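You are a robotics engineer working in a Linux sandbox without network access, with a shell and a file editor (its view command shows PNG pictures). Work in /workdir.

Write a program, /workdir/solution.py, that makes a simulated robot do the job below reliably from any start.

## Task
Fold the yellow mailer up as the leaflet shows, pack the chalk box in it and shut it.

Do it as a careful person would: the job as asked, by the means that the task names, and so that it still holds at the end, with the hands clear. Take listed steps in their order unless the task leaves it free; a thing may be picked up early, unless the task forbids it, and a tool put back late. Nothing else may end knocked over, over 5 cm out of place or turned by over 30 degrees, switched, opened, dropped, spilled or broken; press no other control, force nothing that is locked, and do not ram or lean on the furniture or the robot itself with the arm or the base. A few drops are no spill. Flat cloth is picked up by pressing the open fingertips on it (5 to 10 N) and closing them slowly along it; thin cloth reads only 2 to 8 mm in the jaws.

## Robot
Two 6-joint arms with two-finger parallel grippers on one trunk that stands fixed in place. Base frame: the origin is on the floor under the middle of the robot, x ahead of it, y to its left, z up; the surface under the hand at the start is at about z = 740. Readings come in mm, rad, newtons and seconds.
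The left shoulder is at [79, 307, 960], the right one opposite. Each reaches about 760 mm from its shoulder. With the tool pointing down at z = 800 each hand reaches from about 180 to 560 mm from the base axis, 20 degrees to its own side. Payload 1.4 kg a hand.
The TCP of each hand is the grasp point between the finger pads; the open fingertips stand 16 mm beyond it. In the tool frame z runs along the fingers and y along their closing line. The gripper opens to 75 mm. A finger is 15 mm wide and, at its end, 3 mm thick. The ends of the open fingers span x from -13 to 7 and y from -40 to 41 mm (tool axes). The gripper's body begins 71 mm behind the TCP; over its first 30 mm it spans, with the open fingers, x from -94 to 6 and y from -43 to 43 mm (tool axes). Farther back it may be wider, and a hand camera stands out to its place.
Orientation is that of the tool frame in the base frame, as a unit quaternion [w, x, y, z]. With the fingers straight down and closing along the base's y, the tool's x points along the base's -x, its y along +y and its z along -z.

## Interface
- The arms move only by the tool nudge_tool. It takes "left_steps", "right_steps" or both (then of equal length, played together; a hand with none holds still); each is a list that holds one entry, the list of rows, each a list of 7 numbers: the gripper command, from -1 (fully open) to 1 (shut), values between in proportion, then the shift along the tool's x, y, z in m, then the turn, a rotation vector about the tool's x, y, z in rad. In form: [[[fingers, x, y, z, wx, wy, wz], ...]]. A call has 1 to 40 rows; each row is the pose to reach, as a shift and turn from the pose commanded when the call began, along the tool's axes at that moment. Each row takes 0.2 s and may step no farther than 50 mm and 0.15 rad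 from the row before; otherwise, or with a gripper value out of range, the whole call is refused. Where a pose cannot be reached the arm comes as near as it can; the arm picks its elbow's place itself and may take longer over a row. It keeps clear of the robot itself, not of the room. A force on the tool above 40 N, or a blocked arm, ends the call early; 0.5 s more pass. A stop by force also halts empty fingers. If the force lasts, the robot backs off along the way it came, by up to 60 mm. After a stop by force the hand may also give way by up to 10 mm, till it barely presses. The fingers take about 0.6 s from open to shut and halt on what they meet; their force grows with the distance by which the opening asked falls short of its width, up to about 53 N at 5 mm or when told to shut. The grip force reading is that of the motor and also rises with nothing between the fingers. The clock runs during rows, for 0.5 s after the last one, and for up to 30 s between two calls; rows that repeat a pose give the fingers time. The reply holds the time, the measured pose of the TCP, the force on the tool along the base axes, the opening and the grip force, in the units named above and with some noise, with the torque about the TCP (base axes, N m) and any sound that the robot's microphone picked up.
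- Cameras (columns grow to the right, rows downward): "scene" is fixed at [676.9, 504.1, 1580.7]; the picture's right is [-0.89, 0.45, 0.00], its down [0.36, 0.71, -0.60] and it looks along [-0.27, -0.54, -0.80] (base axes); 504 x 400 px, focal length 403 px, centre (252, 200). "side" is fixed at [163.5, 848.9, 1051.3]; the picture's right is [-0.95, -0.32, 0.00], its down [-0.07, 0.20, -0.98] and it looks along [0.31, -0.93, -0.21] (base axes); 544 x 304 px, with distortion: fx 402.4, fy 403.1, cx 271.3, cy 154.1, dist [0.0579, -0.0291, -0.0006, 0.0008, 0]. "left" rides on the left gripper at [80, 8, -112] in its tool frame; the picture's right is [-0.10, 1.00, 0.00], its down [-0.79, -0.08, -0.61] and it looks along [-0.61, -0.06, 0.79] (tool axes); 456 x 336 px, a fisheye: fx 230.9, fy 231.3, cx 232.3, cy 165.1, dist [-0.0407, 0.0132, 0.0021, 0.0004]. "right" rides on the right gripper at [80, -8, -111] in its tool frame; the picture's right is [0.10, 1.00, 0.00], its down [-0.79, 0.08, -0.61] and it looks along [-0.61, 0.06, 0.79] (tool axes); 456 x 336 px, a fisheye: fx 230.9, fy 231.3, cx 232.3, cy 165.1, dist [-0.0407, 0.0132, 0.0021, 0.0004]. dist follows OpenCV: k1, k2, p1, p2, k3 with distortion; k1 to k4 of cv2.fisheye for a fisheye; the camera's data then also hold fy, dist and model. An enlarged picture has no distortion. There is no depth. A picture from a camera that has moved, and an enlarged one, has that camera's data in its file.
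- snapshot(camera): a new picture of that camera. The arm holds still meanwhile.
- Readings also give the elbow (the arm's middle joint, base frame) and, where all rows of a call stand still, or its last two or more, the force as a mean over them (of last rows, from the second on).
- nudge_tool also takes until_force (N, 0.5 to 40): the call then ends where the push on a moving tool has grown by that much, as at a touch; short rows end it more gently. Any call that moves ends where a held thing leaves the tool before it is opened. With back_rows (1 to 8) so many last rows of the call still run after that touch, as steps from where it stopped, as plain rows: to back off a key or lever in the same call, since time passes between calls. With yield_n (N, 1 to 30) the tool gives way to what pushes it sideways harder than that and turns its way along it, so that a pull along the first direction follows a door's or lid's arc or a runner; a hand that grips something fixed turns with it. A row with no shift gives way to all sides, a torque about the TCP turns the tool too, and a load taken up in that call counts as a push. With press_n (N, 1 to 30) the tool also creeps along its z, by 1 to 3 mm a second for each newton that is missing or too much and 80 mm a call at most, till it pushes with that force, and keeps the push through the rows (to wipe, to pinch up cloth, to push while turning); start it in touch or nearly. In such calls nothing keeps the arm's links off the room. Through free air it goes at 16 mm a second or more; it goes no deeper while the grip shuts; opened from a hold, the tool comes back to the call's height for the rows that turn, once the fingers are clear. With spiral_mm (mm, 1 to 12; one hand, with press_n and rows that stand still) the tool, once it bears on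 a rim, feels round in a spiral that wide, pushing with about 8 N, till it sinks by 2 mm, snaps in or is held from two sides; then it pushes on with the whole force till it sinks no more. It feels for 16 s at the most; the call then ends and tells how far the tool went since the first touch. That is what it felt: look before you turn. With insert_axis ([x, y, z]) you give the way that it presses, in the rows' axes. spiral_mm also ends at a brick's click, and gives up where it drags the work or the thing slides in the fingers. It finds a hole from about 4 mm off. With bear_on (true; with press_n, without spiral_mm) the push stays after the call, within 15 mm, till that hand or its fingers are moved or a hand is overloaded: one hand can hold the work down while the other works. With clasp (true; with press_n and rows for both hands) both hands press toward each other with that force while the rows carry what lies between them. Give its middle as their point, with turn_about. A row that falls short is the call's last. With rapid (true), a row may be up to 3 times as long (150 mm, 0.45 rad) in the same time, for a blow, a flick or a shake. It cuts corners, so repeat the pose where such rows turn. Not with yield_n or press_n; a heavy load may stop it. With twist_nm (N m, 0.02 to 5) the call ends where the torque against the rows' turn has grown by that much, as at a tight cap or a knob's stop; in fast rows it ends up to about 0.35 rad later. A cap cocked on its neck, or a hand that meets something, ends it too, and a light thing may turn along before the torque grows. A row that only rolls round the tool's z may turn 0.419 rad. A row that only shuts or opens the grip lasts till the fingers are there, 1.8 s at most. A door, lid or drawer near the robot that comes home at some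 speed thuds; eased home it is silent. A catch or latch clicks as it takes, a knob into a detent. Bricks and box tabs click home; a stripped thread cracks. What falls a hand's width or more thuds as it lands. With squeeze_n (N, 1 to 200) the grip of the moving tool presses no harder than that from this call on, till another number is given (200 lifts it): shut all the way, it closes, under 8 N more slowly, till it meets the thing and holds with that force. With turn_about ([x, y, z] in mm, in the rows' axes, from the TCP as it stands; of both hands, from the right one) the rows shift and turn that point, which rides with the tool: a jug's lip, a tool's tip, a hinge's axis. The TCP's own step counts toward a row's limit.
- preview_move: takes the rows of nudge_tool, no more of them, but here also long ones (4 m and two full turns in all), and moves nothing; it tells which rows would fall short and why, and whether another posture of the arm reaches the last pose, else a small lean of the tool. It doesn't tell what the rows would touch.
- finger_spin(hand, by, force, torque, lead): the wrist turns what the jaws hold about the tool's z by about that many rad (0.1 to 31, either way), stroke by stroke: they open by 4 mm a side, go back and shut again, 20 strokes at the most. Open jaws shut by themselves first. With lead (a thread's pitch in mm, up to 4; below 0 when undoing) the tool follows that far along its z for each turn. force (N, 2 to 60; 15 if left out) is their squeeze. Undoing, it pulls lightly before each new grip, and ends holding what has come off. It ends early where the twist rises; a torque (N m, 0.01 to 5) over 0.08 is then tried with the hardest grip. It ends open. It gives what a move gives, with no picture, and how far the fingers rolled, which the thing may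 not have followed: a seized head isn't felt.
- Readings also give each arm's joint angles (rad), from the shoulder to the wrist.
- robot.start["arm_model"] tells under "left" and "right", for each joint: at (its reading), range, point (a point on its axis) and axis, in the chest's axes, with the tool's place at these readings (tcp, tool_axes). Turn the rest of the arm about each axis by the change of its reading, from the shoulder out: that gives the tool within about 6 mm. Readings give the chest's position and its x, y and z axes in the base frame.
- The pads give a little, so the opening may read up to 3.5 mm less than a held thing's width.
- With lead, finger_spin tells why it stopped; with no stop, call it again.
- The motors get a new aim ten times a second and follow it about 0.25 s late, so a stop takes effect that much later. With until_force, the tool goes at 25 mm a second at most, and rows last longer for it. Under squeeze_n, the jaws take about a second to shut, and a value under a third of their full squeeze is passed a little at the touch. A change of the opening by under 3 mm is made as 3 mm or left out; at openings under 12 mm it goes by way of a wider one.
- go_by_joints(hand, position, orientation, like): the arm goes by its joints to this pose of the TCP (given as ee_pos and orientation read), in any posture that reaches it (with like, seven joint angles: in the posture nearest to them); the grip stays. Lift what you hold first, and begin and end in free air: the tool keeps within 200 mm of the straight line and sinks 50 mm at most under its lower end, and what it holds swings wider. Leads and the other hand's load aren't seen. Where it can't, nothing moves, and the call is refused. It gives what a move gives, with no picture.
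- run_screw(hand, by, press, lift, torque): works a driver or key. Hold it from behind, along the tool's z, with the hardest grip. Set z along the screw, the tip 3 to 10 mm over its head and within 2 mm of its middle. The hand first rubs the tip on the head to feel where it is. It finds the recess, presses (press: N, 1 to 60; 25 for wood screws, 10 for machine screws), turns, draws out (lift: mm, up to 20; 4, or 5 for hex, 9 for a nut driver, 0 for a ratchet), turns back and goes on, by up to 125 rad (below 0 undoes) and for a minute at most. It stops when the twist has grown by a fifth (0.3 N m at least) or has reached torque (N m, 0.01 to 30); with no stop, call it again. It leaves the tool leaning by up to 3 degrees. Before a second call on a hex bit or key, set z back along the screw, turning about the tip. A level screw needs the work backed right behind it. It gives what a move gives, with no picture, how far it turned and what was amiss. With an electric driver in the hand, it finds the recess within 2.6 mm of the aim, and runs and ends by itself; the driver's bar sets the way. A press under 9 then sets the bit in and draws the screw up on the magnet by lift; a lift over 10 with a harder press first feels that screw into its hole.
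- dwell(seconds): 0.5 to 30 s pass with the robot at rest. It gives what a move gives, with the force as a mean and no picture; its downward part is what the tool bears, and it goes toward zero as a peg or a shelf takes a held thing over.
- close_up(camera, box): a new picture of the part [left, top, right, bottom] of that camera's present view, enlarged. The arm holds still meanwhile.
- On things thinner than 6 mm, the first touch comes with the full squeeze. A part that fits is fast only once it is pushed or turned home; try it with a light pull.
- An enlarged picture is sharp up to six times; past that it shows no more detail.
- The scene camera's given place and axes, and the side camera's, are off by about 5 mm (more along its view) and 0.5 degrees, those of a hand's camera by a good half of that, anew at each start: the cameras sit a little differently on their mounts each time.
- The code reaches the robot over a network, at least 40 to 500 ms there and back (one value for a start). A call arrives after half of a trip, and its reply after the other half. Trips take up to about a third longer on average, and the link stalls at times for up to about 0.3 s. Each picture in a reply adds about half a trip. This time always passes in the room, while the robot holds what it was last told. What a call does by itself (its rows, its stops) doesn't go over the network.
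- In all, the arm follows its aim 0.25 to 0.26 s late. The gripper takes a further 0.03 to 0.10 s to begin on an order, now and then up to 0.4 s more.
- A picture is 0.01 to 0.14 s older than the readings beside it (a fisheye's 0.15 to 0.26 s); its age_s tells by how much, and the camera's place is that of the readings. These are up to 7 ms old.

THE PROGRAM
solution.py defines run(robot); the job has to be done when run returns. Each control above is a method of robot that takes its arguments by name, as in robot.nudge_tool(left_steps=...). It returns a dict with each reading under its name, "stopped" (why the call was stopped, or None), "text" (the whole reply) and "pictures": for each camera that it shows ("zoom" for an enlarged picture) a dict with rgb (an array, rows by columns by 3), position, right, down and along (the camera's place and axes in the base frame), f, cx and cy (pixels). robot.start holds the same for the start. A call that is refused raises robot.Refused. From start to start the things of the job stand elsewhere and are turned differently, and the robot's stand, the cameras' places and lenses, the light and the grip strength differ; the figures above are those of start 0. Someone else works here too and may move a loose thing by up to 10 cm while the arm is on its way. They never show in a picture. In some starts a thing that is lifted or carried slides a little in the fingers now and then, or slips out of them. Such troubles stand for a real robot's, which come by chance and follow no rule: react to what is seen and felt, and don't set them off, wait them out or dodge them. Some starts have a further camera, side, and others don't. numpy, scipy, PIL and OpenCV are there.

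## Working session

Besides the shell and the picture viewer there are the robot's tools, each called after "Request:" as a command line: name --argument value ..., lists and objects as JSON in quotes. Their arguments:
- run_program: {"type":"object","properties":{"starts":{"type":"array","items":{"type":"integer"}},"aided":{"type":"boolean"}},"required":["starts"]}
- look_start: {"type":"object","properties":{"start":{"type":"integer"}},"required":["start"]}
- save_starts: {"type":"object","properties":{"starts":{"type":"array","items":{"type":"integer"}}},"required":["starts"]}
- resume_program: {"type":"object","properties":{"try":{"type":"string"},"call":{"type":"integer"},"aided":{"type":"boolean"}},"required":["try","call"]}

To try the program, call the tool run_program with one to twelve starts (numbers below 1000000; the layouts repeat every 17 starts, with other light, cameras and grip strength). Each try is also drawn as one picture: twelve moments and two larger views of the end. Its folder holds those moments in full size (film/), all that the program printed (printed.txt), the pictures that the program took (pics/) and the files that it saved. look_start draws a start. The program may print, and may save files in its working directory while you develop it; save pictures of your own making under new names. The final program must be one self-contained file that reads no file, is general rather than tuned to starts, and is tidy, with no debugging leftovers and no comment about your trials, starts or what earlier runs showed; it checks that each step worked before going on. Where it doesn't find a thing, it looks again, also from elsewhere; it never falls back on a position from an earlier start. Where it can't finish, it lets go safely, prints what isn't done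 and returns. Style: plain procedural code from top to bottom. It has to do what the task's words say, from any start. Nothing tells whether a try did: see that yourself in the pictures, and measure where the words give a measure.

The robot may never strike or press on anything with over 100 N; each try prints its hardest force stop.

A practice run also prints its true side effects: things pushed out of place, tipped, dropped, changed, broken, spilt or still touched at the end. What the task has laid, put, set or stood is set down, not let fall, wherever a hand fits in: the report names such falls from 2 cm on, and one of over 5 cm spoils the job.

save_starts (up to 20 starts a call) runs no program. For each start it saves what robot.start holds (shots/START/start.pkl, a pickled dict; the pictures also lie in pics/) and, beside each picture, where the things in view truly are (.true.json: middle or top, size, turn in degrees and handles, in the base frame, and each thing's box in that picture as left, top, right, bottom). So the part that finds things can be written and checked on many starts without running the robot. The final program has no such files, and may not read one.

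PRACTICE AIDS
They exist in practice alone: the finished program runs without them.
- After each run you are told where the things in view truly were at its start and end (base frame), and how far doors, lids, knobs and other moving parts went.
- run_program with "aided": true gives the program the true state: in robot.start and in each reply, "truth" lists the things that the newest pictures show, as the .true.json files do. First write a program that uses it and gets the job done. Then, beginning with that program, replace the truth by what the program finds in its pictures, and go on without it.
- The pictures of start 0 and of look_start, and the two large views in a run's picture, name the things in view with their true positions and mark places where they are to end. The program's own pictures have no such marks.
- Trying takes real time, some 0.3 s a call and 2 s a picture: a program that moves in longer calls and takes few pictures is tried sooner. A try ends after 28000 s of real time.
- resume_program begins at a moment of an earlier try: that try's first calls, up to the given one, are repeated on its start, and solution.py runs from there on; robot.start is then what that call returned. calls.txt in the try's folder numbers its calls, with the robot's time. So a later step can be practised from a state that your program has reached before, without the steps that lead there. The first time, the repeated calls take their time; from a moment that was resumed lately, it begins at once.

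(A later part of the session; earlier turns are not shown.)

```bash
cd /workdir; cat p/07_chalk.py; ls p; cmp solution.py sol_071.py
```

```text
# ---------------------------------------------------------------- the chalk box

CHALK_REST = on_table(560, -180, 90)  # clear of all the folding


def find_chalk(h):
    """Look for the chalk box: where it was last seen, where something green shows, and all over the table."""
    spots = [(400, -160), (520, -130), (300, -260), (480, -290), (330, -20), (520, 20)]
    for spot in spots if S.chalk is None else [S.chalk[:2, 3]] + spots:
        for _ in range(2):
            T = viewpoint(h, np.r_[spot, TABLE], (0, 5, 12), 200, (270, 330, 400), obstacles(OTHER[h]))
            travel({h: HOME[h] if T is None else T}, {h: 0}, hold=1)
            view = hand_view(h)
            patch, chalk = green_patch(view), chalk_in(view)
            if chalk is not None:
                S.chalk = chalk
                return
            if patch is None:
                break
            spot = (patch.min(0) + patch.max(0)) / 2
    raise Setback('the chalk box is not found')


def chalk_grip(h, goal, leans):
    """Of the grips across the box, the first with which the hand has room both there and at the goal."""
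    def merit(choice):
        poses = [shifted(T, z=z) @ choice[1] for T in (choice[0], goal) for z in (0, 60)]
        free = things.query(place(poses[0], np.vstack(hand_parts(75)[2:])))[0].min()
        return min(15, free, *(room(T, 75) for T in poses), *(15 + 500 * (slack(h, T) - 0.1) for T in poses))

    things = obstacles()
    ends = sorted((S.chalk @ pose(R=rz(turn)) for turn in (0, 180)), key=lambda end: gap(end, goal)[1])
    best = max([(end, pose(R=rx(tilt)) @ leaning(BASE, [along, 0, 8], 0, lean, 180))
                for tilt, along in ((0, 0), (0, 22), (10, 0), (-10, 0)) for end in ends for lean in leans], key=merit)
    need(merit(best) > -10, 'the chalk box is out of reach')
    return best


def pick_up_chalk(h, goal, leans):
    """Grip the chalk box; gives its pose and the hand's pose relative to it."""
    find_chalk(h)
    for _ in range(6):
        chalk, grip = chalk_grip(h, goal, leans)
        travel({h: shifted(chalk, z=55) @ grip}, {h: 75}, hold=2)
        seen = chalk_in(hand_view(h))
        note(f'over chalk {None if seen is None else seen[:2, 3] - chalk[:2, 3]}', h)  #dev
        if seen is None:
            find_chalk(h)
        elif gap(seen, chalk)[0] > 6 or abs(sind(heading_of(seen) - heading_of(chalk))) > 0.1:
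            S.chalk = seen
        else:
            break
    else:
        raise Setback('the chalk box is not under the hand')
    shift = settle(h, shifted(chalk, z=55) @ grip, tries=1)
    move({h: shift @ shifted(chalk, z=26) @ grip}, step=12, hold=0)
    move({h: shift @ chalk @ grip}, step=5)
    move(grips={h: 0}, squeeze_n=20)
    note('gripped', h)  #dev
    need(abs(opening(h) - CHALK[1]) < 7, 'the chalk box is not in the fingers')
    return chalk, grip


def set_chalk_aside(h='right'):
    """Carry the chalk box, just over the table, to where it is out of the way."""
    park(OTHER[h])
    chalk, grip = pick_up_chalk(h, CHALK_REST, (15, 30, 45, 0, -15, -28))
    path = [shifted(mix(chalk, CHALK_REST, t), z=16) @ grip for t in (0, 0.25, 0.5, 0.75, 1)]
    move({h: path}, step=25, carrying=True)
    S.chalk = CHALK_REST
    need(abs(opening(h) - CHALK[1]) < 7, 'the chalk box slipped')
    move({h: CHALK_REST @ grip}, step=5)
    move(grips={h: 66}, hold=2, squeeze_n=200)
    withdraw(h)


01_geom.py
02_arm.py
03_model.py
04_vision.py
05_calib.py
06_look.py
07_chalk.py
08_blank.py
09_walls.py
10_lid.py
99_run.py
crease_flap.txt
dev.py
t1.py
```

View /workdir/runs/071_start213/film.png

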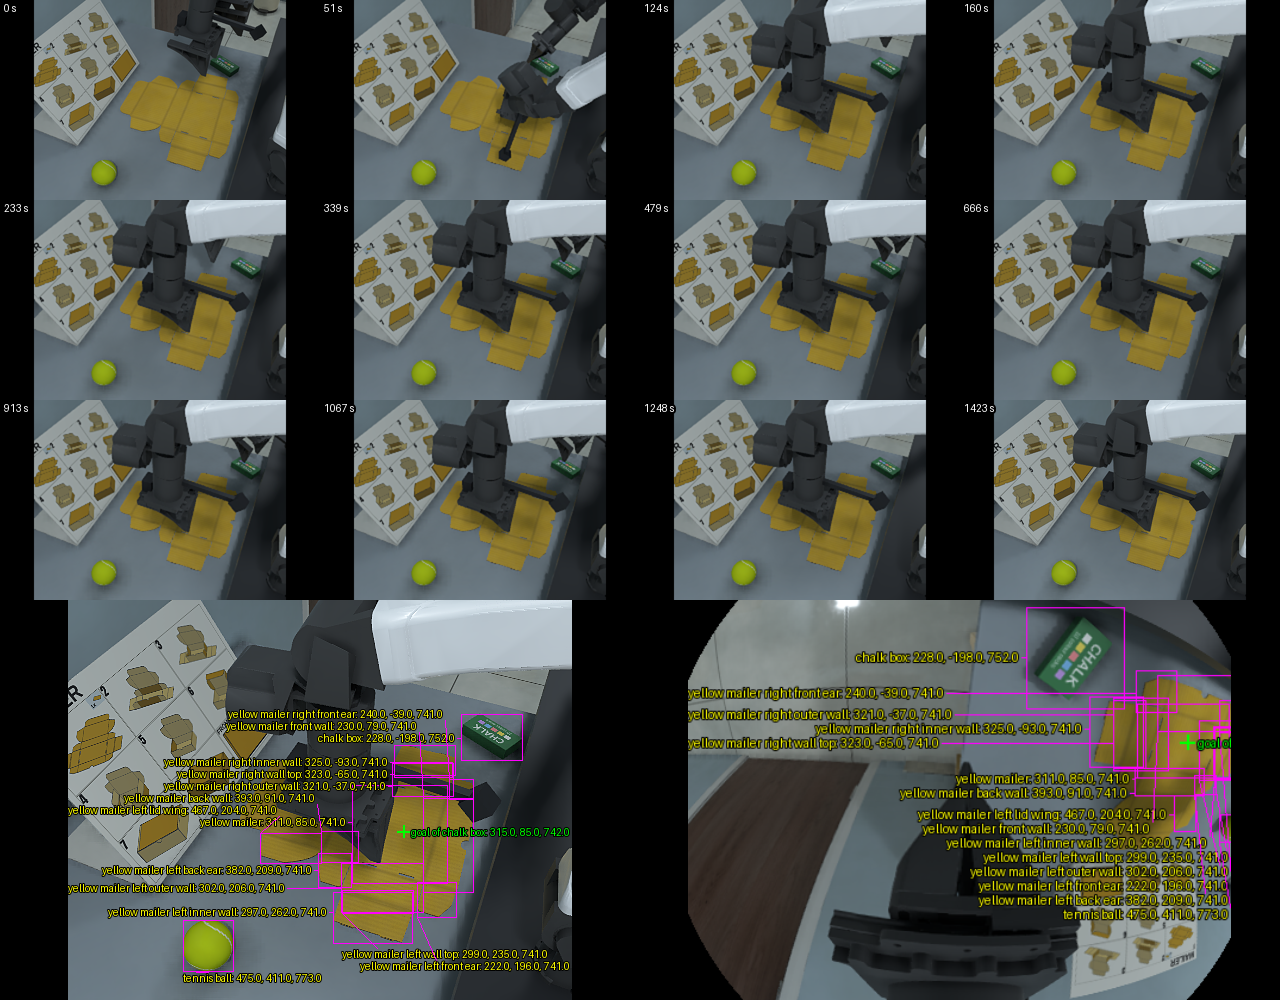

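```bash
cd /workdir; python -c "
from PIL import Image
import glob
fs=sorted(glob.glob('runs/071_start213/pics/*_right.png'))
fs=[f for f in fs if int(f.split('/')[-1][:3])>=30][:12]
print(fs)
W,H=456,336
im=Image.new('RGB',(W*4,H*3))
for i,f in enumerate(fs): im.paste(Image.open(f),((i%4)*W,(i//4)*H))
im.save('v213.png')
"; grep -n "def chalk_in" -A60 p/04_vision.py; grep -n "def green_patch" -A22 p/04_vision.py
```

```text
['runs/071_start213/pics/030_right.png', 'runs/071_start213/pics/035_right.png', 'runs/071_start213/pics/038_right.png', 'runs/071_start213/pics/041_right.png', 'runs/071_start213/pics/043_right.png', 'runs/071_start213/pics/045_right.png', 'runs/071_start213/pics/048_right.png', 'runs/071_start213/pics/050_right.png', 'runs/071_start213/pics/053_right.png', 'runs/071_start213/pics/055_right.png', 'runs/071_start213/pics/058_right.png', 'runs/071_start213/pics/060_right.png']
```

View /workdir/v213.png

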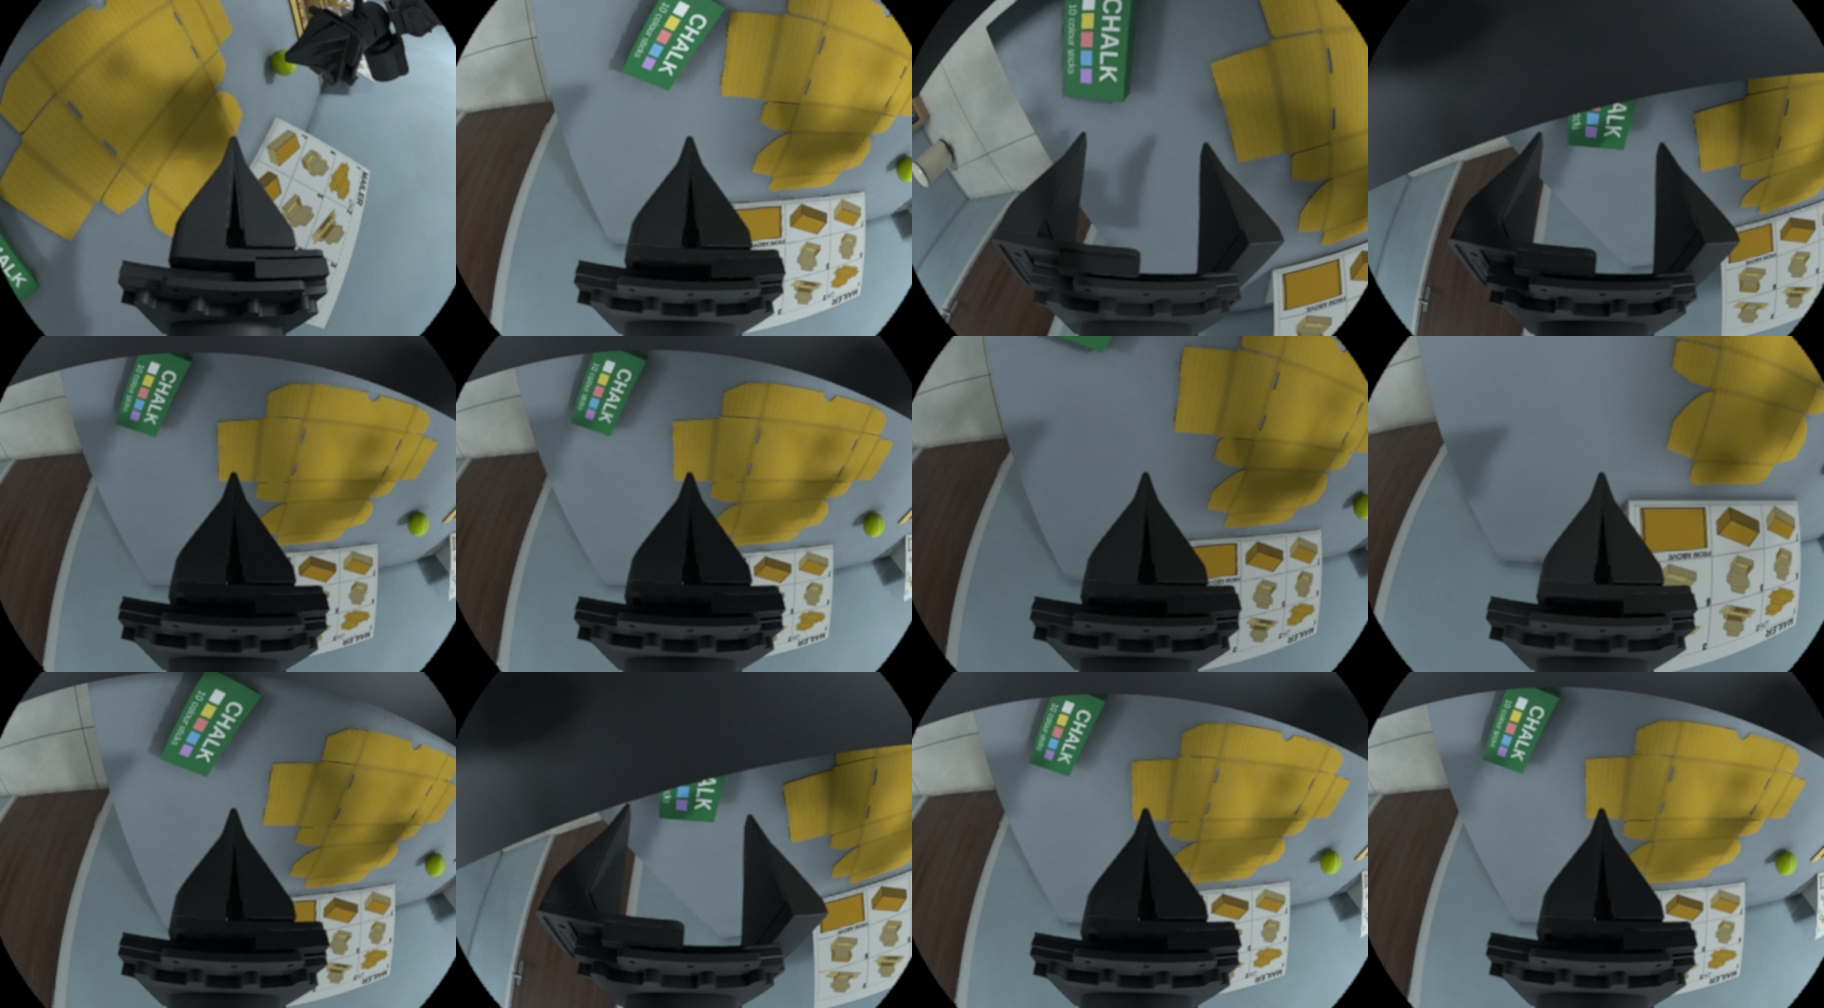

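```bash
cd /workdir; grep -n "def chalk_in" p/*.py; grep -n "def green_patch" p/*.py; cat p/06_look.py
```

```text
p/06_look.py:96:def chalk_in(view):
p/06_look.py:85:def green_patch(view):
# ---------------------------------------------------------------- looking

# For each new look: the hands' lean, how far and how much turned the mailer is sought, and how well it has to fit.
LOOKS = ((0, 32, 8), 120, 30, 0.72), ((0, 15, 15), 260, 180, 0.67), ((0, 40, 20), 60, 18, 0.6)


def take_views(hands, lean):
    """Pictures of the mailer from these hands, raised beside it, and from the fixed camera."""
    card, things = card_points(), obstacles(*set(HANDS) - set(hands))
    target = (card.min(0) + card.max(0)) / 2
    goals = {h: viewpoint(h, target, lean, np.clip(target[1], -60, 140), (330, 380, 440), things) for h in hands}
    travel({h: HOME[h] if T is None else T for h, T in goals.items()}, dict.fromkeys(hands, 0), hold=2)
    return [hand_view(h) for h in hands] + [scene_view(target, 250)]


def likeliest_angle(views, mailer, angles, name):
    def score(angle):
        trial = {**angles, name: angle}
        found, missed = map(np.sum, support(views, mailer, trial, 3.5))
        return found - missed + 2 * yellow_covered(views, mailer, trial) - 0.1 * abs(angle - angles[name])

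    trials = np.arange(-60 if name.endswith('ear') else -6, 112, 3 if name in ('back', 'lid') else 6)
    return max([angles[name], *trials], key=score)


def interpret(views, mailer, angles):
    """How well the mailer can be made to suit the views, from 0 to 1, and its place and angles for that."""
    def evidence(name, angles):
        return [count[hanging_on(name)].sum() for count in support(views, mailer, angles, 3.5)]

    doubts = dict.fromkeys(angles, 3)
    mailer, angles = fit_mailer(views, mailer, angles, {}, (16, 8))
    for name in angles:
        found, missed = evidence(name, angles)
        if name in S.bending or missed > found + 10 and not name.endswith('top'):
            trial = {**angles, name: likeliest_angle(views, mailer, angles, name)}
            if name in S.bending or evidence(name, trial)[0] > 1.5 * found + 20:
                angles, doubts[name] = trial, 15
    mailer, angles = fit_mailer(views, mailer, angles, doubts, (6, 4, 3))
    found, missed = map(np.sum, support(views, mailer, angles))
    left_over = np.mean([yellow_left_over(view, mailer, angles) for view in views if view.camera in HANDS])
    return found / (found + missed + 15) - left_over, mailer, angles


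def look(hands=HANDS):
    """See where the mailer stands now and how it is bent, above all at the creases last worked on."""
    for lean, span, turn, enough in LOOKS:
        S.views = views = take_views(hands, lean)
        seen = interpret(views, S.mailer, S.angles)
        if seen[0] < 0.8:
            moved = search_mailer(views, S.angles, S.mailer, span, turn, 8 + span / 25)[0]
            seen = max(seen, interpret(views, moved, S.angles), key=lambda seen: seen[0])
        seen = checked(views, S.bending, seen)  #dev
        if seen[0] > 0.5:
            S.mailer = seen[1]
        if seen[0] > enough:
            S.angles, S.bending = seen[2], ()
            return
    raise Setback('the mailer is not recognised')


def find_blank():
    """Find the flat blank anywhere before the robot."""
    for lean in ((0, 15, 15), (0, 30, 25), (-40, 10, 25)):
        views = [S.scene] + [hand_view(h) for h in HANDS]
        mailer, score = search_mailer(views, FLAT, on_table(370, 100, 0), 280, 180, 20)
        note(f'blank score {score:.2f}')  #dev
        if score > 0.7:
            S.mailer = fit_mailer(views, search_mailer(views, FLAT, mailer, 20, 6, 5)[0], FLAT, {}, (25, 12))[0]
            S.far = max(S.far, card_points()[:, 0].max() + 20)
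            return
        travel({h: aim(h, BASE, [340, 150, 960], *lean) for h in HANDS}, hold=1)
        S.scene = make_view('scene', S.robot.snapshot(camera='scene')['pictures']['scene'])
    raise Setback('the mailer is not found')


def align_scene_camera():
    park(*HANDS)
    sighting = sight_blank(scene_view(place(S.mailer, [60, 0, 0]), 280), S.mailer, (30, 18, 10, 6, 4, 3))
    note(f'scene {sighting.good} {sighting.camera[:3, 3] - sighting.view.given[:3, 3]}')  #dev
    if sighting.good:
        S.scene_error = sighting.camera @ inv(sighting.view.given)


def green_patch(view):
    """The outline of the largest green patch in a view, laid at the height of the chalk box's top."""
    corner, cell, top = np.array([130, -480]), 1.5, TABLE + CHALK[2]
    rows, columns = np.mgrid[:620, :440]
    pixels, inside = project(view, np.dstack([corner + cell * np.dstack([columns, rows]), np.full(rows.shape, top)]))
    green = cv2.morphologyEx((sample(view.green, pixels) * inside > 0).astype('u1'), cv2.MORPH_CLOSE, np.ones((9, 9)))
    blobs = cv2.findContours(green, cv2.RETR_EXTERNAL, cv2.CHAIN_APPROX_NONE)[0]
    hull = max(map(cv2.convexHull, blobs), key=cv2.contourArea, default=None)
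    return None if hull is None or cv2.contourArea(hull) * cell ** 2 < 600 else corner + cell * hull[:, 0]


def chalk_in(view):
    """The pose of the chalk box, if the view shows enough of it lying flat."""
    hull, eye, top = green_patch(view), view.pose[:3, 3], TABLE + CHALK[2]
    if hull is None:
        return None
    ways = np.array([(cosd(a), sind(a)) for a in range(0, 360, 10)])
    farthest = hull[(hull @ ways.T).argmax(0)]
    pixels, inside = project(view, np.insert(farthest[:, None] + 4 * ways, 2, top, axis=2))
    cut_off = ~(inside & (sample(view.green, pixels) != 0)).all(1)

    def errors(x):
        corners = x[:2] + np.array([(1, 1), (1, -1), (-1, 1), (-1, -1)]) * CHALK[:2] / 2 @ rz(x[2])[:2, :2].T
        feet = eye[:2] + (corners - eye[:2]) * (eye[2] - top) / (eye[2] - TABLE)
        beyond = (np.vstack([corners, feet]) @ ways.T).max(0) + x[3] - (farthest * ways).sum(1)
        return np.where(cut_off & (beyond > 0), beyond / 10, beyond)

    fit = min((least_squares(errors, [*hull.mean(0), heading, 0], loss='soft_l1') for heading in (0, 60, 120)),
              key=lambda fit: fit.cost)
    note(f'chalk {view.camera} {fit.x} worst {np.abs(fit.fun).max():.1f} cut {cut_off.mean():.2f}', level=2)  #dev
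    fits = np.abs(fit.fun).max() < 4.5 and abs(fit.x[3] + 2) < 3.5 and cut_off.mean() < 0.6
    return on_table(*fit.x[:3]) if fits else None
```

```bash
cd /workdir; cat p/04_vision.py
```

```text
# ---------------------------------------------------------------- pictures

def project(view, points, camera=None):
    """Pixels of points of the base frame, and whether they lie in the picture."""
    lens = view.lens
    x, y, z = np.moveaxis(place(inv(view.pose if camera is None else camera), points), -1, 0)
    if lens.get('model') == 'fisheye':
        radius = np.hypot(x, y) + 1e-9
        angle = np.arctan2(radius, z)
        scale, ahead = angle * np.polyval([*lens['dist'][::-1], 1], angle ** 2) / radius, angle < 1.0
    else:
        scale, ahead = 1 / np.maximum(z, 20), z > 20
    u = lens['cx'] - 0.5 + lens['f'] * x * scale
    v = lens['cy'] - 0.5 + lens.get('fy', lens['f']) * y * scale
    height, width = lens['rgb'].shape[:2]
    return np.stack([u, v], -1), ahead & (u > 2) & (u < width - 3) & (v > 2) & (v < height - 3)


def sample(image, pixels):
    return cv2.remap(image, pixels.astype('f4'), None, cv2.INTER_LINEAR)


def hidden_by_robot(view):
    parts = [] if view.camera in HANDS else [block((-60, 186), (-425, 425), (810, 872))]
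    for h in HANDS:
        gripper = [place(hand(h), part) for part in hand_parts(opening(h))]
        parts += gripper[:4]
        if h != view.camera:
            q = S.reading[h + '_joint angles']
            joints = place(correction(h, q), chain(h, q)[2])
            ball = 42 * unit(block(*[(-1, 1)] * 3))
            links = [np.vstack([a + ball, (a + b) / 2 + ball, b + ball]) for a, b in zip(joints, joints[1:])]
            parts += gripper[4:] + links
    mask = np.zeros(view.lens['rgb'].shape[:2], 'u1')
    for part in parts:
        pixels, inside = project(view, part)
        if inside.any() or place(inv(view.pose), part)[:, 2].min() > 20:
            cv2.fillConvexPoly(mask, cv2.convexHull(np.clip(pixels, -9999, 9999).astype('i4')), 1)
    return cv2.dilate(mask, np.ones((5, 5))) > 0


def camera_pose(view):
    """Where the camera of a view truly stood, by the errors found so far."""
    if view.camera == 'scene':
        return S.scene_error @ view.given
    errors = S.errors[view.camera]
    return correction(view.camera, view.q) @ view.given @ pose(errors[6:9], rotv(np.radians(errors[9:12])))


def make_view(camera, lens):
    """A picture with its colours sorted: card is 1 on yellow, -1 off it, and 0 where the robot hides the scene."""
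    view = SimpleNamespace(camera=camera, lens=lens, q=S.reading.get(camera + '_joint angles'),
                           given=from_axes(lens['position'], [lens['right'], lens['down'], lens['along']]))
    view.pose = camera_pose(view)
    red, green, blue = cv2.split(cv2.GaussianBlur(lens['rgb'].astype('f4'), (0, 0), 0.8))
    clear = (~hidden_by_robot(view)).astype('f4')
    yellow = (np.minimum(red, green) - blue > 0.28 * (red + 8)) & (green < red)
    view.card = np.where(yellow, clear, -clear)
    view.green = np.where((green > 1.3 * red + 2) & (green > 1.12 * blue), clear, -clear)
    view.yellowness, view.light = (red + green) / 2 - blue, np.log(red + green + 20)
    return view


def hand_view(h):
    return make_view(h, S.robot.snapshot(camera=h)['pictures'][h])


def scene_view(middle, radius):
    """An enlarged picture from the fixed camera of what lies round a point."""
    (u, v), _ = project(S.scene, middle)
    height, width = S.scene.card.shape
    half = min(0.5, radius * S.scene.lens['f'] / np.linalg.norm(middle - S.scene.pose[:3, 3]) / height)
    u, v = np.clip(u / width, half, 1 - half), np.clip(v / height, half, 1 - half)
    box = [int(width * (u - half)), int(height * (v - half)), int(width * (u + half)), int(height * (v + half))]
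    return make_view('scene', S.robot.close_up(camera='scene', box=box)['pictures']['zoom'])


# ---------------------------------------------------------------- fitting the panels to the pictures

def find_edges(view, frames, reach, camera=None):
    """Pair the rim points that should show in a view with the edges found within reach (mm) of them.

    A rim shows either against the room (outline) or against card that is lit differently.
    """
    eye = (view.pose if camera is None else camera)[:3, 3]
    points = carry(frames, RIM_PANEL, RIM['rim'])
    outward = carry(frames, RIM_PANEL, RIM['rim'] + RIM['outward']) - points
    normal = carry(frames, RIM_PANEL, RIM['rim'] + UP) - points
    along = np.cross(normal, outward)
    across = unit(np.cross(along, points - eye))
    across *= np.sign((across * outward).sum(1))[:, None]
    face = CARD / 2 * np.sign((across * normal).sum(1))[:, None]
    edge = points + face * normal
    pixels, shown = project(view, edge, camera)
    shown &= first_hit(frames, eye, points - 1.5 * outward)[0] > -3
    behind, behind_normal = first_hit(frames, eye, edge + 3 * across)
    outline = (behind > 999) & (first_hit(frames, eye, edge + 6 * across)[0] > 999)
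    facing = normal * np.sign(((eye - points) * normal).sum(1))[:, None]
    shown &= outline | (behind < 999) & ((behind_normal * facing).sum(1) < 0.85)
    shown &= (across * outward).sum(1) > 0.15

    tangent = unit(project(view, edge + along, camera)[0] - pixels)
    direction = np.c_[tangent[:, 1], -tangent[:, 0]]
    scale = ((project(view, edge + across, camera)[0] - pixels) * direction).sum(1)
    direction, scale = direction * np.sign(scale)[:, None], np.abs(scale)
    half = int(2 * reach * np.median(scale)) + 7
    offsets = np.arange(-half, half + 1) / 2
    lines = pixels[:, None] + offsets[:, None] * direction[:, None]
    card, yellowness, light = (sample(image, lines) for image in (view.card, view.yellowness, view.light))
    shown &= np.abs(card[:, half - 4]) + np.abs(card[:, half + 4]) > 1.2

    inner, outer, offsets = card[:, :-10], card[:, 10:], offsets[5:-5]
    drop = (yellowness[:, 3:-7] - yellowness[:, 7:-3]) / (np.abs(yellowness[:, :-10]) + 10)
    shade = np.abs(light[:, 3:-7] - light[:, 7:-3])
    strength = np.where(outline[:, None], drop, 2 * shade)
    fitting = (inner > 0.5) & (outer * np.where(outline, -1, 1)[:, None] > 0.5) & (strength > 0.12)
    peaks = fitting[:, 1:-1] & (strength[:, 1:-1] >= strength[:, :-2]) & (strength[:, 1:-1] >= strength[:, 2:])
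    best = (peaks * strength[:, 1:-1] / (1 + (2 * offsets[1:-1] / offsets[-1]) ** 2)).argmax(1) + 1
    a, b, c = (strength[np.arange(len(best)), best + k] for k in (-1, 0, 1))
    offset = offsets[best] + np.clip((a - c) / (4 * (a - 2 * b + c) - 1e-6), -0.3, 0.3)
    found = shown & peaks.any(1)
    weight = np.where(outline, 1, 0.5)
    return SimpleNamespace(panels=RIM_PANEL[found], points=(RIM['rim'] + face * UP)[found],
                           pixels=(pixels + offset[:, None] * direction)[found],
                           gauge=(direction * (weight / (scale + 1e-6))[:, None])[found],
                           found=np.bincount(RIM_PANEL, weight * found, len(PANELS)),
                           missed=np.bincount(RIM_PANEL, weight ** 2 * (shown & ~found), len(PANELS)))


def edge_errors(view, frames, edges, camera=None):
    """By how many mm the rim points miss their edges."""
    return ((project(view, carry(frames, edges.panels, edges.points), camera)[0] - edges.pixels) * edges.gauge).sum(1)


def soften(errors, scale):
    """Errors whose squares grow only slowly beyond scale, so that wrong pairs do little harm."""
    return np.sign(errors) * np.sqrt(np.log1p((errors / scale) ** 2))


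def search_mailer(views, angles, around, span, turn, step=12):
    """The place within span (mm) and turn of around at which the most of the mailer lies on yellow."""
    frames = panel_frames(BASE, angles)
    points = np.vstack([place(frames[name], panel.face) for name, panel in PANELS.items()])
    grid = np.arange(-(span // step), span // step + 1) * step
    spots = around[:3, 3] + np.array([(x, y, 0) for x in grid for y in grid])
    best = -np.inf, around
    for heading in heading_of(around) + np.linspace(-turn, turn, 2 * int(turn / 6) + 1):
        score = 0
        for view in views:
            pixels, inside = project(view, spots[:, None] + points @ rz(heading).T)
            score = score + (sample(view.card, pixels) * inside).mean(1)
        if score.max() > best[0]:
            best = score.max(), pose(spots[score.argmax()], rz(heading))
    return best[1], best[0]


def fit_mailer(views, mailer, angles, doubts, reaches):
    """Refine the mailer's place, and those angles for which a doubt (degrees) is given."""
    def unpack(x):
        changed = {name: angles[name] + change for name, change in zip(doubts, x[3:])}
        return mailer @ pose([x[0], x[1], 0], rz(x[2] / 2)), {**angles, **changed}

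    def errors(x):
        frames = panel_frames(*unpack(x))
        misses = np.concatenate([edge_errors(view, frames, found) for view, found in zip(views, edges)])
        return np.r_[soften(misses, max(1, reach / 4)), 2 * x / spread]

    x, spread = np.zeros(3 + len(doubts)), np.array([20, 20, 20, *doubts.values()])
    for reach in reaches:
        edges = [find_edges(view, panel_frames(*unpack(x)), reach) for view in views]
        x = least_squares(errors, x, max_nfev=6, x_scale=3.0).x
    return unpack(x)


def silhouette(view, frames):
    """The pixels of a view that the panels cover."""
    mask = np.zeros(view.card.shape, 'u1')
    pixels = np.round(project(view, carry(frames, RIM_PANEL, RIM['rim']))[0].clip(-9999, 9999)).astype('i4')
    for k in range(len(PANELS)):
        cv2.fillPoly(mask, [pixels[RIM_PANEL == k]], 1)
    return mask


def yellow_covered(views, mailer, angles):
    """How many more square cm of yellow than of other things the panels cover in the views."""
    frames = panel_frames(mailer, angles)
    return sum(view.card[silhouette(view, frames) > 0].sum() * (gap(view.pose, mailer)[0] / view.lens['f'] / 10) ** 2
               for view in views)


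def yellow_left_over(view, mailer, angles):
    """The share of the yellow patch round the mailer that its panels do not account for."""
    mask = silhouette(view, panel_frames(mailer, angles))
    labels = cv2.connectedComponents((view.card > 0).astype('u1'))[1]
    patch = np.isin(labels, labels[mask > 0]) & (labels > 0)
    return (patch & (cv2.dilate(mask, np.ones((7, 7))) == 0)).sum() / (patch.sum() + 500)


def support(views, mailer, angles, reach=2):
    """For each panel, how many of the expected edges are found, and how many are missed."""
    edges = [find_edges(view, panel_frames(mailer, angles), reach) for view in views]
    return sum(found.found for found in edges), sum(found.missed for found in edges)
```

```bash
cd /workdir; cat p/01_geom.py p/02_arm.py
```

```text
"""Fold the mailer, pack the chalk box in it and shut it.

Lengths are in mm and angles in degrees; poses are 4 x 4 matrices in the base frame.
The mailer's frame sits in the middle of its floor: x toward the lid, y to the left, z up.
Card springs back, so every crease is bent well past the angle at which it is to stay.
"""
import re
from contextlib import suppress
from types import SimpleNamespace

import cv2
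import numpy as np
from scipy.optimize import least_squares
from scipy.spatial import cKDTree
from scipy.spatial.transform import Rotation

TABLE = 740.0
HANDS = ('left', 'right')
SIDE = {'left': 1, 'right': -1}
OTHER = {'left': 'right', 'right': 'left'}
UP = np.array([0.0, 0.0, 1.0])
BASE = np.eye(4)

S = SimpleNamespace()  # what is known at present about the robot, the mailer and the chalk box


class Setback(Exception):
    """A step did not go as it should."""


def need(ok, trouble):
    if not ok:
        raise Setback(trouble)


# ---------------------------------------------------------------- geometry

def cosd(a):
    return np.cos(np.radians(a))


def sind(a):
    return np.sin(np.radians(a))


def unit(v):
    v = np.asarray(v, float)
    return v / np.maximum(np.linalg.norm(v, axis=-1, keepdims=True), 1e-9)


def polar(radius, angle):
    """A point of the upright x-z plane."""
    return np.array([radius * cosd(angle), 0, radius * sind(angle)])


def steps(start, end, size):
    """Even steps of at most this size after start, up to end."""
    return np.linspace(start, end, max(1, int(np.ceil(abs(end - start) / size - 1e-6))) + 1)[1:]


def rotv(vector):
    return cv2.Rodrigues(np.asarray(vector, float))[0]


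def rotvec(R):
    return Rotation.from_matrix(R).as_rotvec()


def rot(axis, angle):
    return rotv(unit(axis) * np.radians(angle))


def rx(angle):
    return rot([1, 0, 0], angle)


def ry(angle):
    return rot([0, 1, 0], angle)


def rz(angle):
    return rot([0, 0, 1], angle)


def pose(p=(0, 0, 0), R=np.eye(3)):
    T = np.eye(4)
    T[:3, :3], T[:3, 3] = R, p
    return T


def inv(T):
    return pose(-T[:3, :3].T @ T[:3, 3], T[:3, :3].T)


def place(T, points):
    return np.asarray(points, float) @ T[:3, :3].T + T[:3, 3]


def about(point, R):
    return pose(point - R @ point, R)


def shifted(T, x=0, y=0, z=0):
    return pose([x, y, z]) @ T


def mix(A, B, t):
    return pose(A[:3, 3] + t * (B[:3, 3] - A[:3, 3]), A[:3, :3] @ rotv(t * rotvec(A[:3, :3].T @ B[:3, :3])))


def gap(A, B):
    """Distance (mm) and turn (rad) between two poses."""
    return np.linalg.norm(A[:3, 3] - B[:3, 3]), np.linalg.norm(rotvec(A[:3, :3].T @ B[:3, :3]))


def on_table(x, y, heading):
    return pose([x, y, TABLE], rz(heading))


def heading_of(T):
    return np.degrees(np.arctan2(T[1, 0], T[0, 0]))


def from_axes(p, axes):
    U, _, Vt = np.linalg.svd(np.array(axes).T)
    return pose(p, U @ Vt)


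# ---------------------------------------------------------------- the arms

JOINTS = [0, 1, 3, 4, 5, 6]  # the readings that belong to real joints
CHEST = np.array([0.0, 0.0, 960.0])
STIFFNESS = np.array([80, 80, 80, 10, 10, 10.0])  # of the motors, N m / rad
SAG = np.array([0, 0.05, 0.09, 0.5, 0.7, 0])  # of the gears, which the readings miss, degrees / N m
FRICTION = np.array([0.5, 0.7, 0.7, 0.35, 0.12, 0.1])  # N m
MASSES = (1.47, 0.98, 0.47, 0.4, 0.65)  # of the links, kg
# An arm's errors: joint offsets, camera shift and turn, sag, shoulder shift and turn.
USUAL_ERRORS = np.r_[0, 0, 0, 1.5, 0, 0, np.zeros(6), SAG, 7, 0, -2, 0, -0.6, 0]
ERROR_SPREAD = np.r_[[0.8] * 3, [2.5] * 3, [3] * 3, [0.3] * 3, 0.01, 0.04, 0.06, 0.25, 0.4, 0.3, 8, 4, 4, [0.5] * 3]

DOWN = np.diag([-1.0, 1.0, -1.0])
TIP = np.array([0, 0, 16.0])
HOME = {h: pose([300, 330 * SIDE[h], 980], DOWN) for h in HANDS}


def fingertip(y):
    return np.array([0, y, 16.0])


def shoulder(h):
    return np.array([79, 307 * SIDE[h], 960.0])


def chain(h, q):
    """The tool's pose, and each joint's axis and a point on it."""
    model, T, axes, points = S.arm_model[h], np.eye(4), [], []
    for i in JOINTS:
        axis, point = unit(model['axis'][i]), model['point'][i] + CHEST
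        axes.append(T[:3, :3] @ axis)
        points.append(place(T, point))
        T = T @ about(point, rotv(axis * (q[i] - model['at'][i])))
    return T @ from_axes(model['tcp'] + CHEST, model['tool_axes']), np.array(axes), np.array(points)


def fk(h, q):
    return chain(h, q)[0]


def angle_about(axis, a, b):
    a, b = a - axis * (a @ axis), b - axis * (b @ axis)
    return np.arctan2(axis @ np.cross(a, b), a @ b)


def ik(h, T):
    """The joint angles for a pose, and how far (rad) they stay from their limits: below 0 it is out of reach."""
    model = S.arm_model[h]
    rest, axes, points = S.rest_chain[h]
    wrist = points[5] + axes[5] * ((points[4] - points[5]) @ axes[5])
    across, motion = axes[1], T @ inv(rest)
    swivel = angle_about(axes[0], np.cross(across, UP), place(motion, wrist) - points[0])
    motion = about(points[0], rotv(-swivel * axes[0])) @ motion
    pointing = motion[:3, :3] @ axes[5]
    level = np.cross(across, axes[4])
    level *= np.sign(level @ axes[5])
    sideways = pointing @ across
    yaw = angle_about(axes[4], axes[5], across * sideways + level * np.sqrt(max(0, 1 - sideways ** 2)))
    pitch = angle_about(across, level, pointing)
    roll = rotvec((rotv(across * pitch) @ rotv(axes[4] * yaw)).T @ motion[:3, :3]) @ axes[5]
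    spans = [place(motion, wrist) - rotv(across * pitch) @ (wrist - points[3]) - points[1],
             points[2] - points[1], points[3] - points[2]]
    reach, upper, fore = (v - across * (v @ across) for v in spans)
    cosine = (reach @ reach - upper @ upper - fore @ fore) / (2 * np.linalg.norm(upper) * np.linalg.norm(fore))
    bend = angle_about(across, upper, fore)
    elbow = np.sign(bend) * np.arccos(np.clip(cosine, -1, 1)) - bend
    lift = angle_about(across, upper + rotv(across * elbow) @ fore, reach)
    q = np.array(model['at'], float)
    q[JOINTS] += [swivel, lift, elbow, pitch - lift - elbow, yaw, roll]
    q[6] = (q[6] + np.pi) % (2 * np.pi) - np.pi
    low, high = np.array(model['range'])[JOINTS].T
    return q, -abs(cosine) if abs(cosine) > 1 else np.minimum(q[JOINTS] - low, high - q[JOINTS]).min()


def joint_torques(h, q, force, moment):
    """What a force (N) and moment (N m) at the TCP come to in each joint."""
    T, axes, points = chain(h, q)
    return np.cross(axes, T[:3, 3] - points) @ force / 1000 + axes @ moment


def weight_torques(h, q):
    T, axes, points = chain(h, q)
    centres = [*(points[1:5] + points[2:6]) / 2, place(T, [-40, 0, -85])]
    torques = np.zeros(6)
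    for k, (centre, mass) in enumerate(zip(centres, MASSES), 2):
        torques[:k] -= 9.81 * mass / 1000 * np.cross(axes[:k], centre - points[:k])[:, 2]
    return torques


def bent(h, q, by, errors):
    """The true pose of the tool where the motors read q and the joints are off by these degrees."""
    q = np.array(q, float)
    q[JOINTS] += np.radians(by)
    return about(shoulder(h) - 40 * UP, rotv(np.radians(errors[21:]))) @ pose(errors[18:21]) @ fk(h, q)


def correction(h, q, load=0):
    """What turns the pose that is read into the true one."""
    errors = S.errors[h]
    return bent(h, q, errors[:6] + errors[12:18] * weight_torques(h, q) + SAG * load, errors) @ inv(fk(h, q))


def read_pose(h):
    w, x, y, z = S.reading[h + '_orientation']
    return pose(S.reading[h + '_ee_pos'], Rotation.from_quat([x, y, z, w]).as_matrix())


def hand(h):
    """Where the hand truly is."""
    q = S.reading[h + '_joint angles']
    torques = joint_torques(h, q, S.reading[h + '_ft_force'], S.reading[h + '_torque'])
    return correction(h, q, torques - np.clip(torques, -FRICTION, FRICTION)) @ read_pose(h)


def opening(h):
    return S.reading[h + '_opening']


def as_read(h, T):
    """The pose to command for the hand to be truly at T."""
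    asked = T
    for _ in range(2):
        asked = inv(correction(h, ik(h, asked)[0])) @ T
    return asked


def slack(h, T):
    return ik(h, as_read(h, T))[1]


def loaded(h, T, force, at=None, moment=(0, 0, 0)):
    """The pose to aim at so that the soft arm, standing at T, pushes with this force (at the fingertips)."""
    at = place(T, TIP) if at is None else at
    q = ik(h, as_read(h, T))[0]
    torques = joint_torques(h, q, force, np.cross(at - T[:3, 3], force) / 1000 + moment)
    beyond = q.copy()
    beyond[JOINTS] += torques * (1 / STIFFNESS + np.radians(SAG))
    return fk(h, beyond) @ inv(fk(h, q)) @ T


def aim(h, frame, p, yaw=0, out=0, near=0, point=TIP):
    """The pose that puts a point of the tool at p, leaning outward and toward the front.

    It is written for the left hand and mirrored for the right one.
    """
    R = rx(-out) @ ry(-near) @ rz(yaw) @ DOWN
    return mirrored(h, frame, pose(p - R @ point, R))


def mirrored(h, frame, T):
    flip = np.diag([1, SIDE[h], 1, 1.0])
    return frame @ flip @ T @ flip


def leaning(frame, p, yaw=0, lean=0, toward=0, point=TIP):
    """The pose that puts a point of the tool at p, leaning toward a heading of the frame."""
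    R = rot([-sind(toward), cosd(toward), 0], lean) @ rz(yaw) @ DOWN
    return frame @ pose(p - R @ point, R)


def aloft(h, T, height):
    """A pose over T's fingertips: upright, or leaning toward the shoulder as far as the wrist needs."""
    p = np.r_[place(T, TIP)[:2], TABLE + height]
    upright = rotv(unit(np.cross(T[:3, 2], -UP)) * np.arccos(np.clip(-T[2, 2], -1, 1))) @ T[:3, :3]
    for lean in range(0, 60, 8):
        R = rot(np.cross(UP, shoulder(h) - p), lean) @ upright
        if ik(h, pose(p - R @ TIP, R))[1] > 0.2:
            break
    return pose(p - R @ TIP, R)


def block(xs, ys, zs):
    return np.stack(np.meshgrid(*(np.linspace(*span, 4) for span in (xs, ys, zs))), -1).reshape(-1, 3)


def hand_parts(width):
    """Convex pieces of a gripper in its tool frame: fingers, body, wrist and camera."""
    profile = ((16, -7, 4), (0, -21, 6), (-20, -39, 12), (-42, -73, 20), (-58, -98, 24))
    finger = np.array([(x, width / 2 + y, z) for z, far, thick in profile for x in (7, far) for y in (-1, thick)])
    half = max(45, width / 2 + 26)
    return [finger, finger * [1, -1, 1], block((-102, 8), (-half, half), (-86, -56)),
            block((-78, -10), (-34, 34), (-200, -84)), block((-10, 104), (-24, 24), (-137, -102))]


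def room(T, width=0):
    """How far a hand at T stays from the robot's own platform and shoulders, and from the leaflet."""
    x, y, z = place(T, np.vstack(hand_parts(width))).T
    platform = np.hypot(np.maximum(x - 180, 0), np.maximum(np.abs(z - 842) - 26, 0))
    shoulders = np.hypot(np.hypot(x - 79, np.abs(y) - 307), np.maximum(z - 1030, 0)) - 50
    return min(platform.min(), shoulders.min(), np.maximum(S.far + 0.3 * (z - TABLE) - x, -90 - y).min())


def obstacles(*standing):
    """Points all over the mailer and round the hands that stand still."""
    grown = [place(hand(h), part + 25 * unit(part - part.mean(0))) for h in standing for part in hand_parts(opening(h))]
    return cKDTree(np.vstack([card_points(), *grown]))


def clearance(T, things, width=0):
    """How far a hand at T stays from the table, these things and the rest of the room."""
    points = place(T, np.vstack(hand_parts(width)))
    return min(room(T, width), points[:, 2].min() - TABLE, things.query(points)[0].min())


def route(h, T, things):
    """Waypoints through free air to T, by even turns of the joints: directly, or else round about."""
    def detours(end):
        poses = [end @ pose([0, 0, -70]), shifted(end, z=90), aloft(h, end, 250)]
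        return [[]] + [[q] for q, spare in (ik(h, as_read(h, P)) for P in poses) if spare > 0]

    start, ways = hand(h), []
    enough = min(35, clearance(start, things, S.grip[h]), clearance(T, things, S.grip[h])) - 4
    for stations in sorted([first + last for first in detours(start) for last in detours(T)], key=len):
        joints = [ik(h, S.aim[h])[0], *stations, ik(h, as_read(h, T))[0]]
        between = [a + t * (b - a) for a, b in zip(joints, joints[1:])
                   for t in steps(0, 1, 1 / 3 / np.ceil(0.01 + 4 * np.abs(b - a).max()))]
        way = [correction(h, q) @ fk(h, q) for q in between[:-1]] + [T]
        ways.append((min(clearance(point, things, S.grip[h]) for point in way), way[2::3]))
        if ways[-1][0] > enough:
            break
    return max(ways, key=lambda way: way[0])[1]


# ---------------------------------------------------------------- moving

def rows_between(A, B, step, turn):
    distance, angle = gap(A, B)
    return int(max(distance / step, angle / turn)) + 1


def move(paths=None, grips=None, step=30, turn=0.13, hold=1, **options):
    """Take the hands through their poses together. Openings are one for the whole move, or one for each pose."""
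    paths, grips = paths or {}, grips or {}
    poses, widths = {}, {}
    for h in {**paths, **grips}:
        path = paths.get(h, [])
        poses[h] = [S.aim[h]] + [as_read(h, T) for T in ([path] if isinstance(path, np.ndarray) else path)]
        need(all(ik(h, T)[1] > -0.2 for T in poses[h][1:]), f'the {h} hand cannot reach its place')
        width = grips.get(h, S.grip[h])
        widths[h] = [S.grip[h], *width] if np.ndim(width) else [width]
    count = max(2, *map(len, poses.values()))
    for series in (*poses.values(), *widths.values()):
        series += [series[-1]] * (count - len(series))
    rows = {h: [] for h in poses}
    for i in range(1, count):
        n = max(rows_between(P[i - 1], P[i], step, turn) for P in poses.values())
        for h in rows:
            rows[h] += [(mix(*poses[h][i - 1:i + 1], k / n), np.interp(k, [0, n], widths[h][i - 1:i + 1]))
                        for k in range(1, n + 1)]
    play({h: rows[h] + rows[h][-1:] * hold for h in rows}, **options)


def play(rows, carrying=False, **options):
    """Send the rows. A crease that springs out of the fingers stops the robot; then the rest is sent again."""
    while any(rows.values()):
        lists = {}
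        for h in rows:
            changes = [(inv(S.aim[h]) @ T, np.clip(1 - width / 37.5, -1, 1)) for T, width in rows[h][:40]]
            lists[h + '_steps'] = [[np.r_[grip, D[:3, 3] / 1000, rotvec(D[:3, :3])].tolist() for D, grip in changes]]
        reply = S.robot.nudge_tool(**lists, **options)
        stopped = reply['stopped']
        row = re.search(r'row (\d+)', stopped or '')
        done = int(row[1]) if row else len(changes)
        for h in rows:
            S.aim[h], S.grip[h] = rows[h][done - 1]
        rows, wanted = {h: rows[h][done:] for h in rows}, dict(S.aim)
        take_reading(reply)
        if stopped:
            need('left the' in stopped and not carrying, 'the arm was stopped: ' + stopped)
            rest = max(map(len, rows.values()))
            n = max(rows_between(S.aim[h], wanted[h], 30, 0.13) for h in HANDS)
            rows = {h: [(mix(S.aim[h], wanted[h], k / n), S.grip[h]) for k in range(1, n + 1)]
                    + rows.get(h, [(wanted[h], S.grip[h])] * rest) for h in HANDS}


def take_reading(reply):
    S.reading = reply
    S.clicks += str(reply.get('heard', '')).count('click')
    for h in HANDS:
        notes = ' '.join(str(reply[key]) for key in reply if key.startswith(h + ' hand'))
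        shortfalls = [float(mm) for mm in re.findall(r'short by ([\d.]+) mm', notes)]
        if reply['stopped'] or notes:
            S.adrift.add(h)
        if reply['stopped'] or max(shortfalls, default=0) > 25:
            S.aim[h] = read_pose(h)


def wait(seconds):
    take_reading(S.robot.dwell(seconds=seconds))


def regain_aim(h):
    """After a stop the commanded pose is known only roughly; in free air it is set afresh."""
    x, y, z, w = Rotation.from_matrix(S.aim[h][:3, :3]).as_quat().tolist()
    with suppress(S.robot.Refused):
        take_reading(S.robot.go_by_joints(hand=h, position=S.aim[h][:3, 3].tolist(), orientation=[w, x, y, z],
                                          like=list(S.reading[h + '_joint angles'])))
        S.adrift.discard(h)


def travel(goals, grips=None, hold=0):
    """Go through free air; the fingers take their new opening on the way."""
    goals = {h: T for h, T in goals.items() if not np.allclose(as_read(h, T), S.aim[h], atol=0.01)}
    if goals or grips:
        things = obstacles(*set(HANDS) - set(goals))
        move({h: route(h, T, things) for h, T in goals.items()}, grips, step=45, turn=0.145, hold=hold, squeeze_n=200)
    for h in S.adrift & set(goals):
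        regain_aim(h)


def park(*hands):
    travel({h: HOME[h] for h in hands})


def withdraw(*hands):
    """Take the load off, draw the fingers back along their own line and raise them."""
    paths = {}
    for h in hands:
        T = shifted(hand(h), z=5)
        paths[h] = [T, shifted(T, z=10) @ pose([0, 0, -65])]
    move(paths, hold=0)


def settle(h, T, point=TIP, axes=(1, 1, 1), tolerance=0.8, tries=2):
    """Bring a point of the tool to its place at T; gives the shift that this took."""
    shift = np.zeros(3)
    for _ in range(tries):
        error = (place(T, point) - place(hand(h), point)) * axes
        if np.linalg.norm(error) < tolerance:
            break
        shift += error
        move({h: pose(shift) @ T})
    return pose(shift)


def trace(stages, fixes=None, limit=22):
    """Go through stages of {hand: (pose, force)}, making up after each for how far the soft arms fell short."""
    fixes = fixes or {h: np.zeros(6) for h in stages[0]}
    for stage in stages:
        aims = {h: loaded(h, T, force) for h, (T, force) in stage.items()}
        move({h: pose(fixes[h][:3]) @ about(place(T, TIP), rotv(fixes[h][3:])) @ T for h, T in aims.items()},
             step=9, turn=0.12, hold=0)
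        for h, (T, _) in stage.items():
            now, fix = hand(h), fixes[h]
            fix += 0.7 * np.r_[place(T, TIP) - place(now, TIP), rotvec(T[:3, :3] @ now[:3, :3].T)]
            fix[:3] *= limit / max(limit, np.linalg.norm(fix[:3]))
            fix[3:] *= limit / max(limit, 200 * np.linalg.norm(fix[3:]))
        note('trace', *stage, level=2)  #dev
    return fixes


def hold_down(h, T, force, width=0):
    """Press the lower fingertip down at T: lightly first, so that it does not skid."""
    lower = min((place(T, fingertip(y)) for y in (width / 2, -width / 2)), key=lambda tip: tip[2])
    travel({h: shifted(T, z=9) @ pose([0, 0, -70])}, {h: width})
    move({h: shifted(T, z=9)})
    shift = settle(h, shifted(T, z=9), tolerance=1.5, tries=1)
    move({h: shift @ loaded(h, T, -2 * UP, lower)}, step=6)
    need(gap(hand(h), T)[0] < 12, 'the fingertips did not get down')
    move({h: [shift @ loaded(h, T, -share * force * UP, lower) for share in (0.15, 0.3, 1)]}, step=12)
    note('hold', h)  #dev
```

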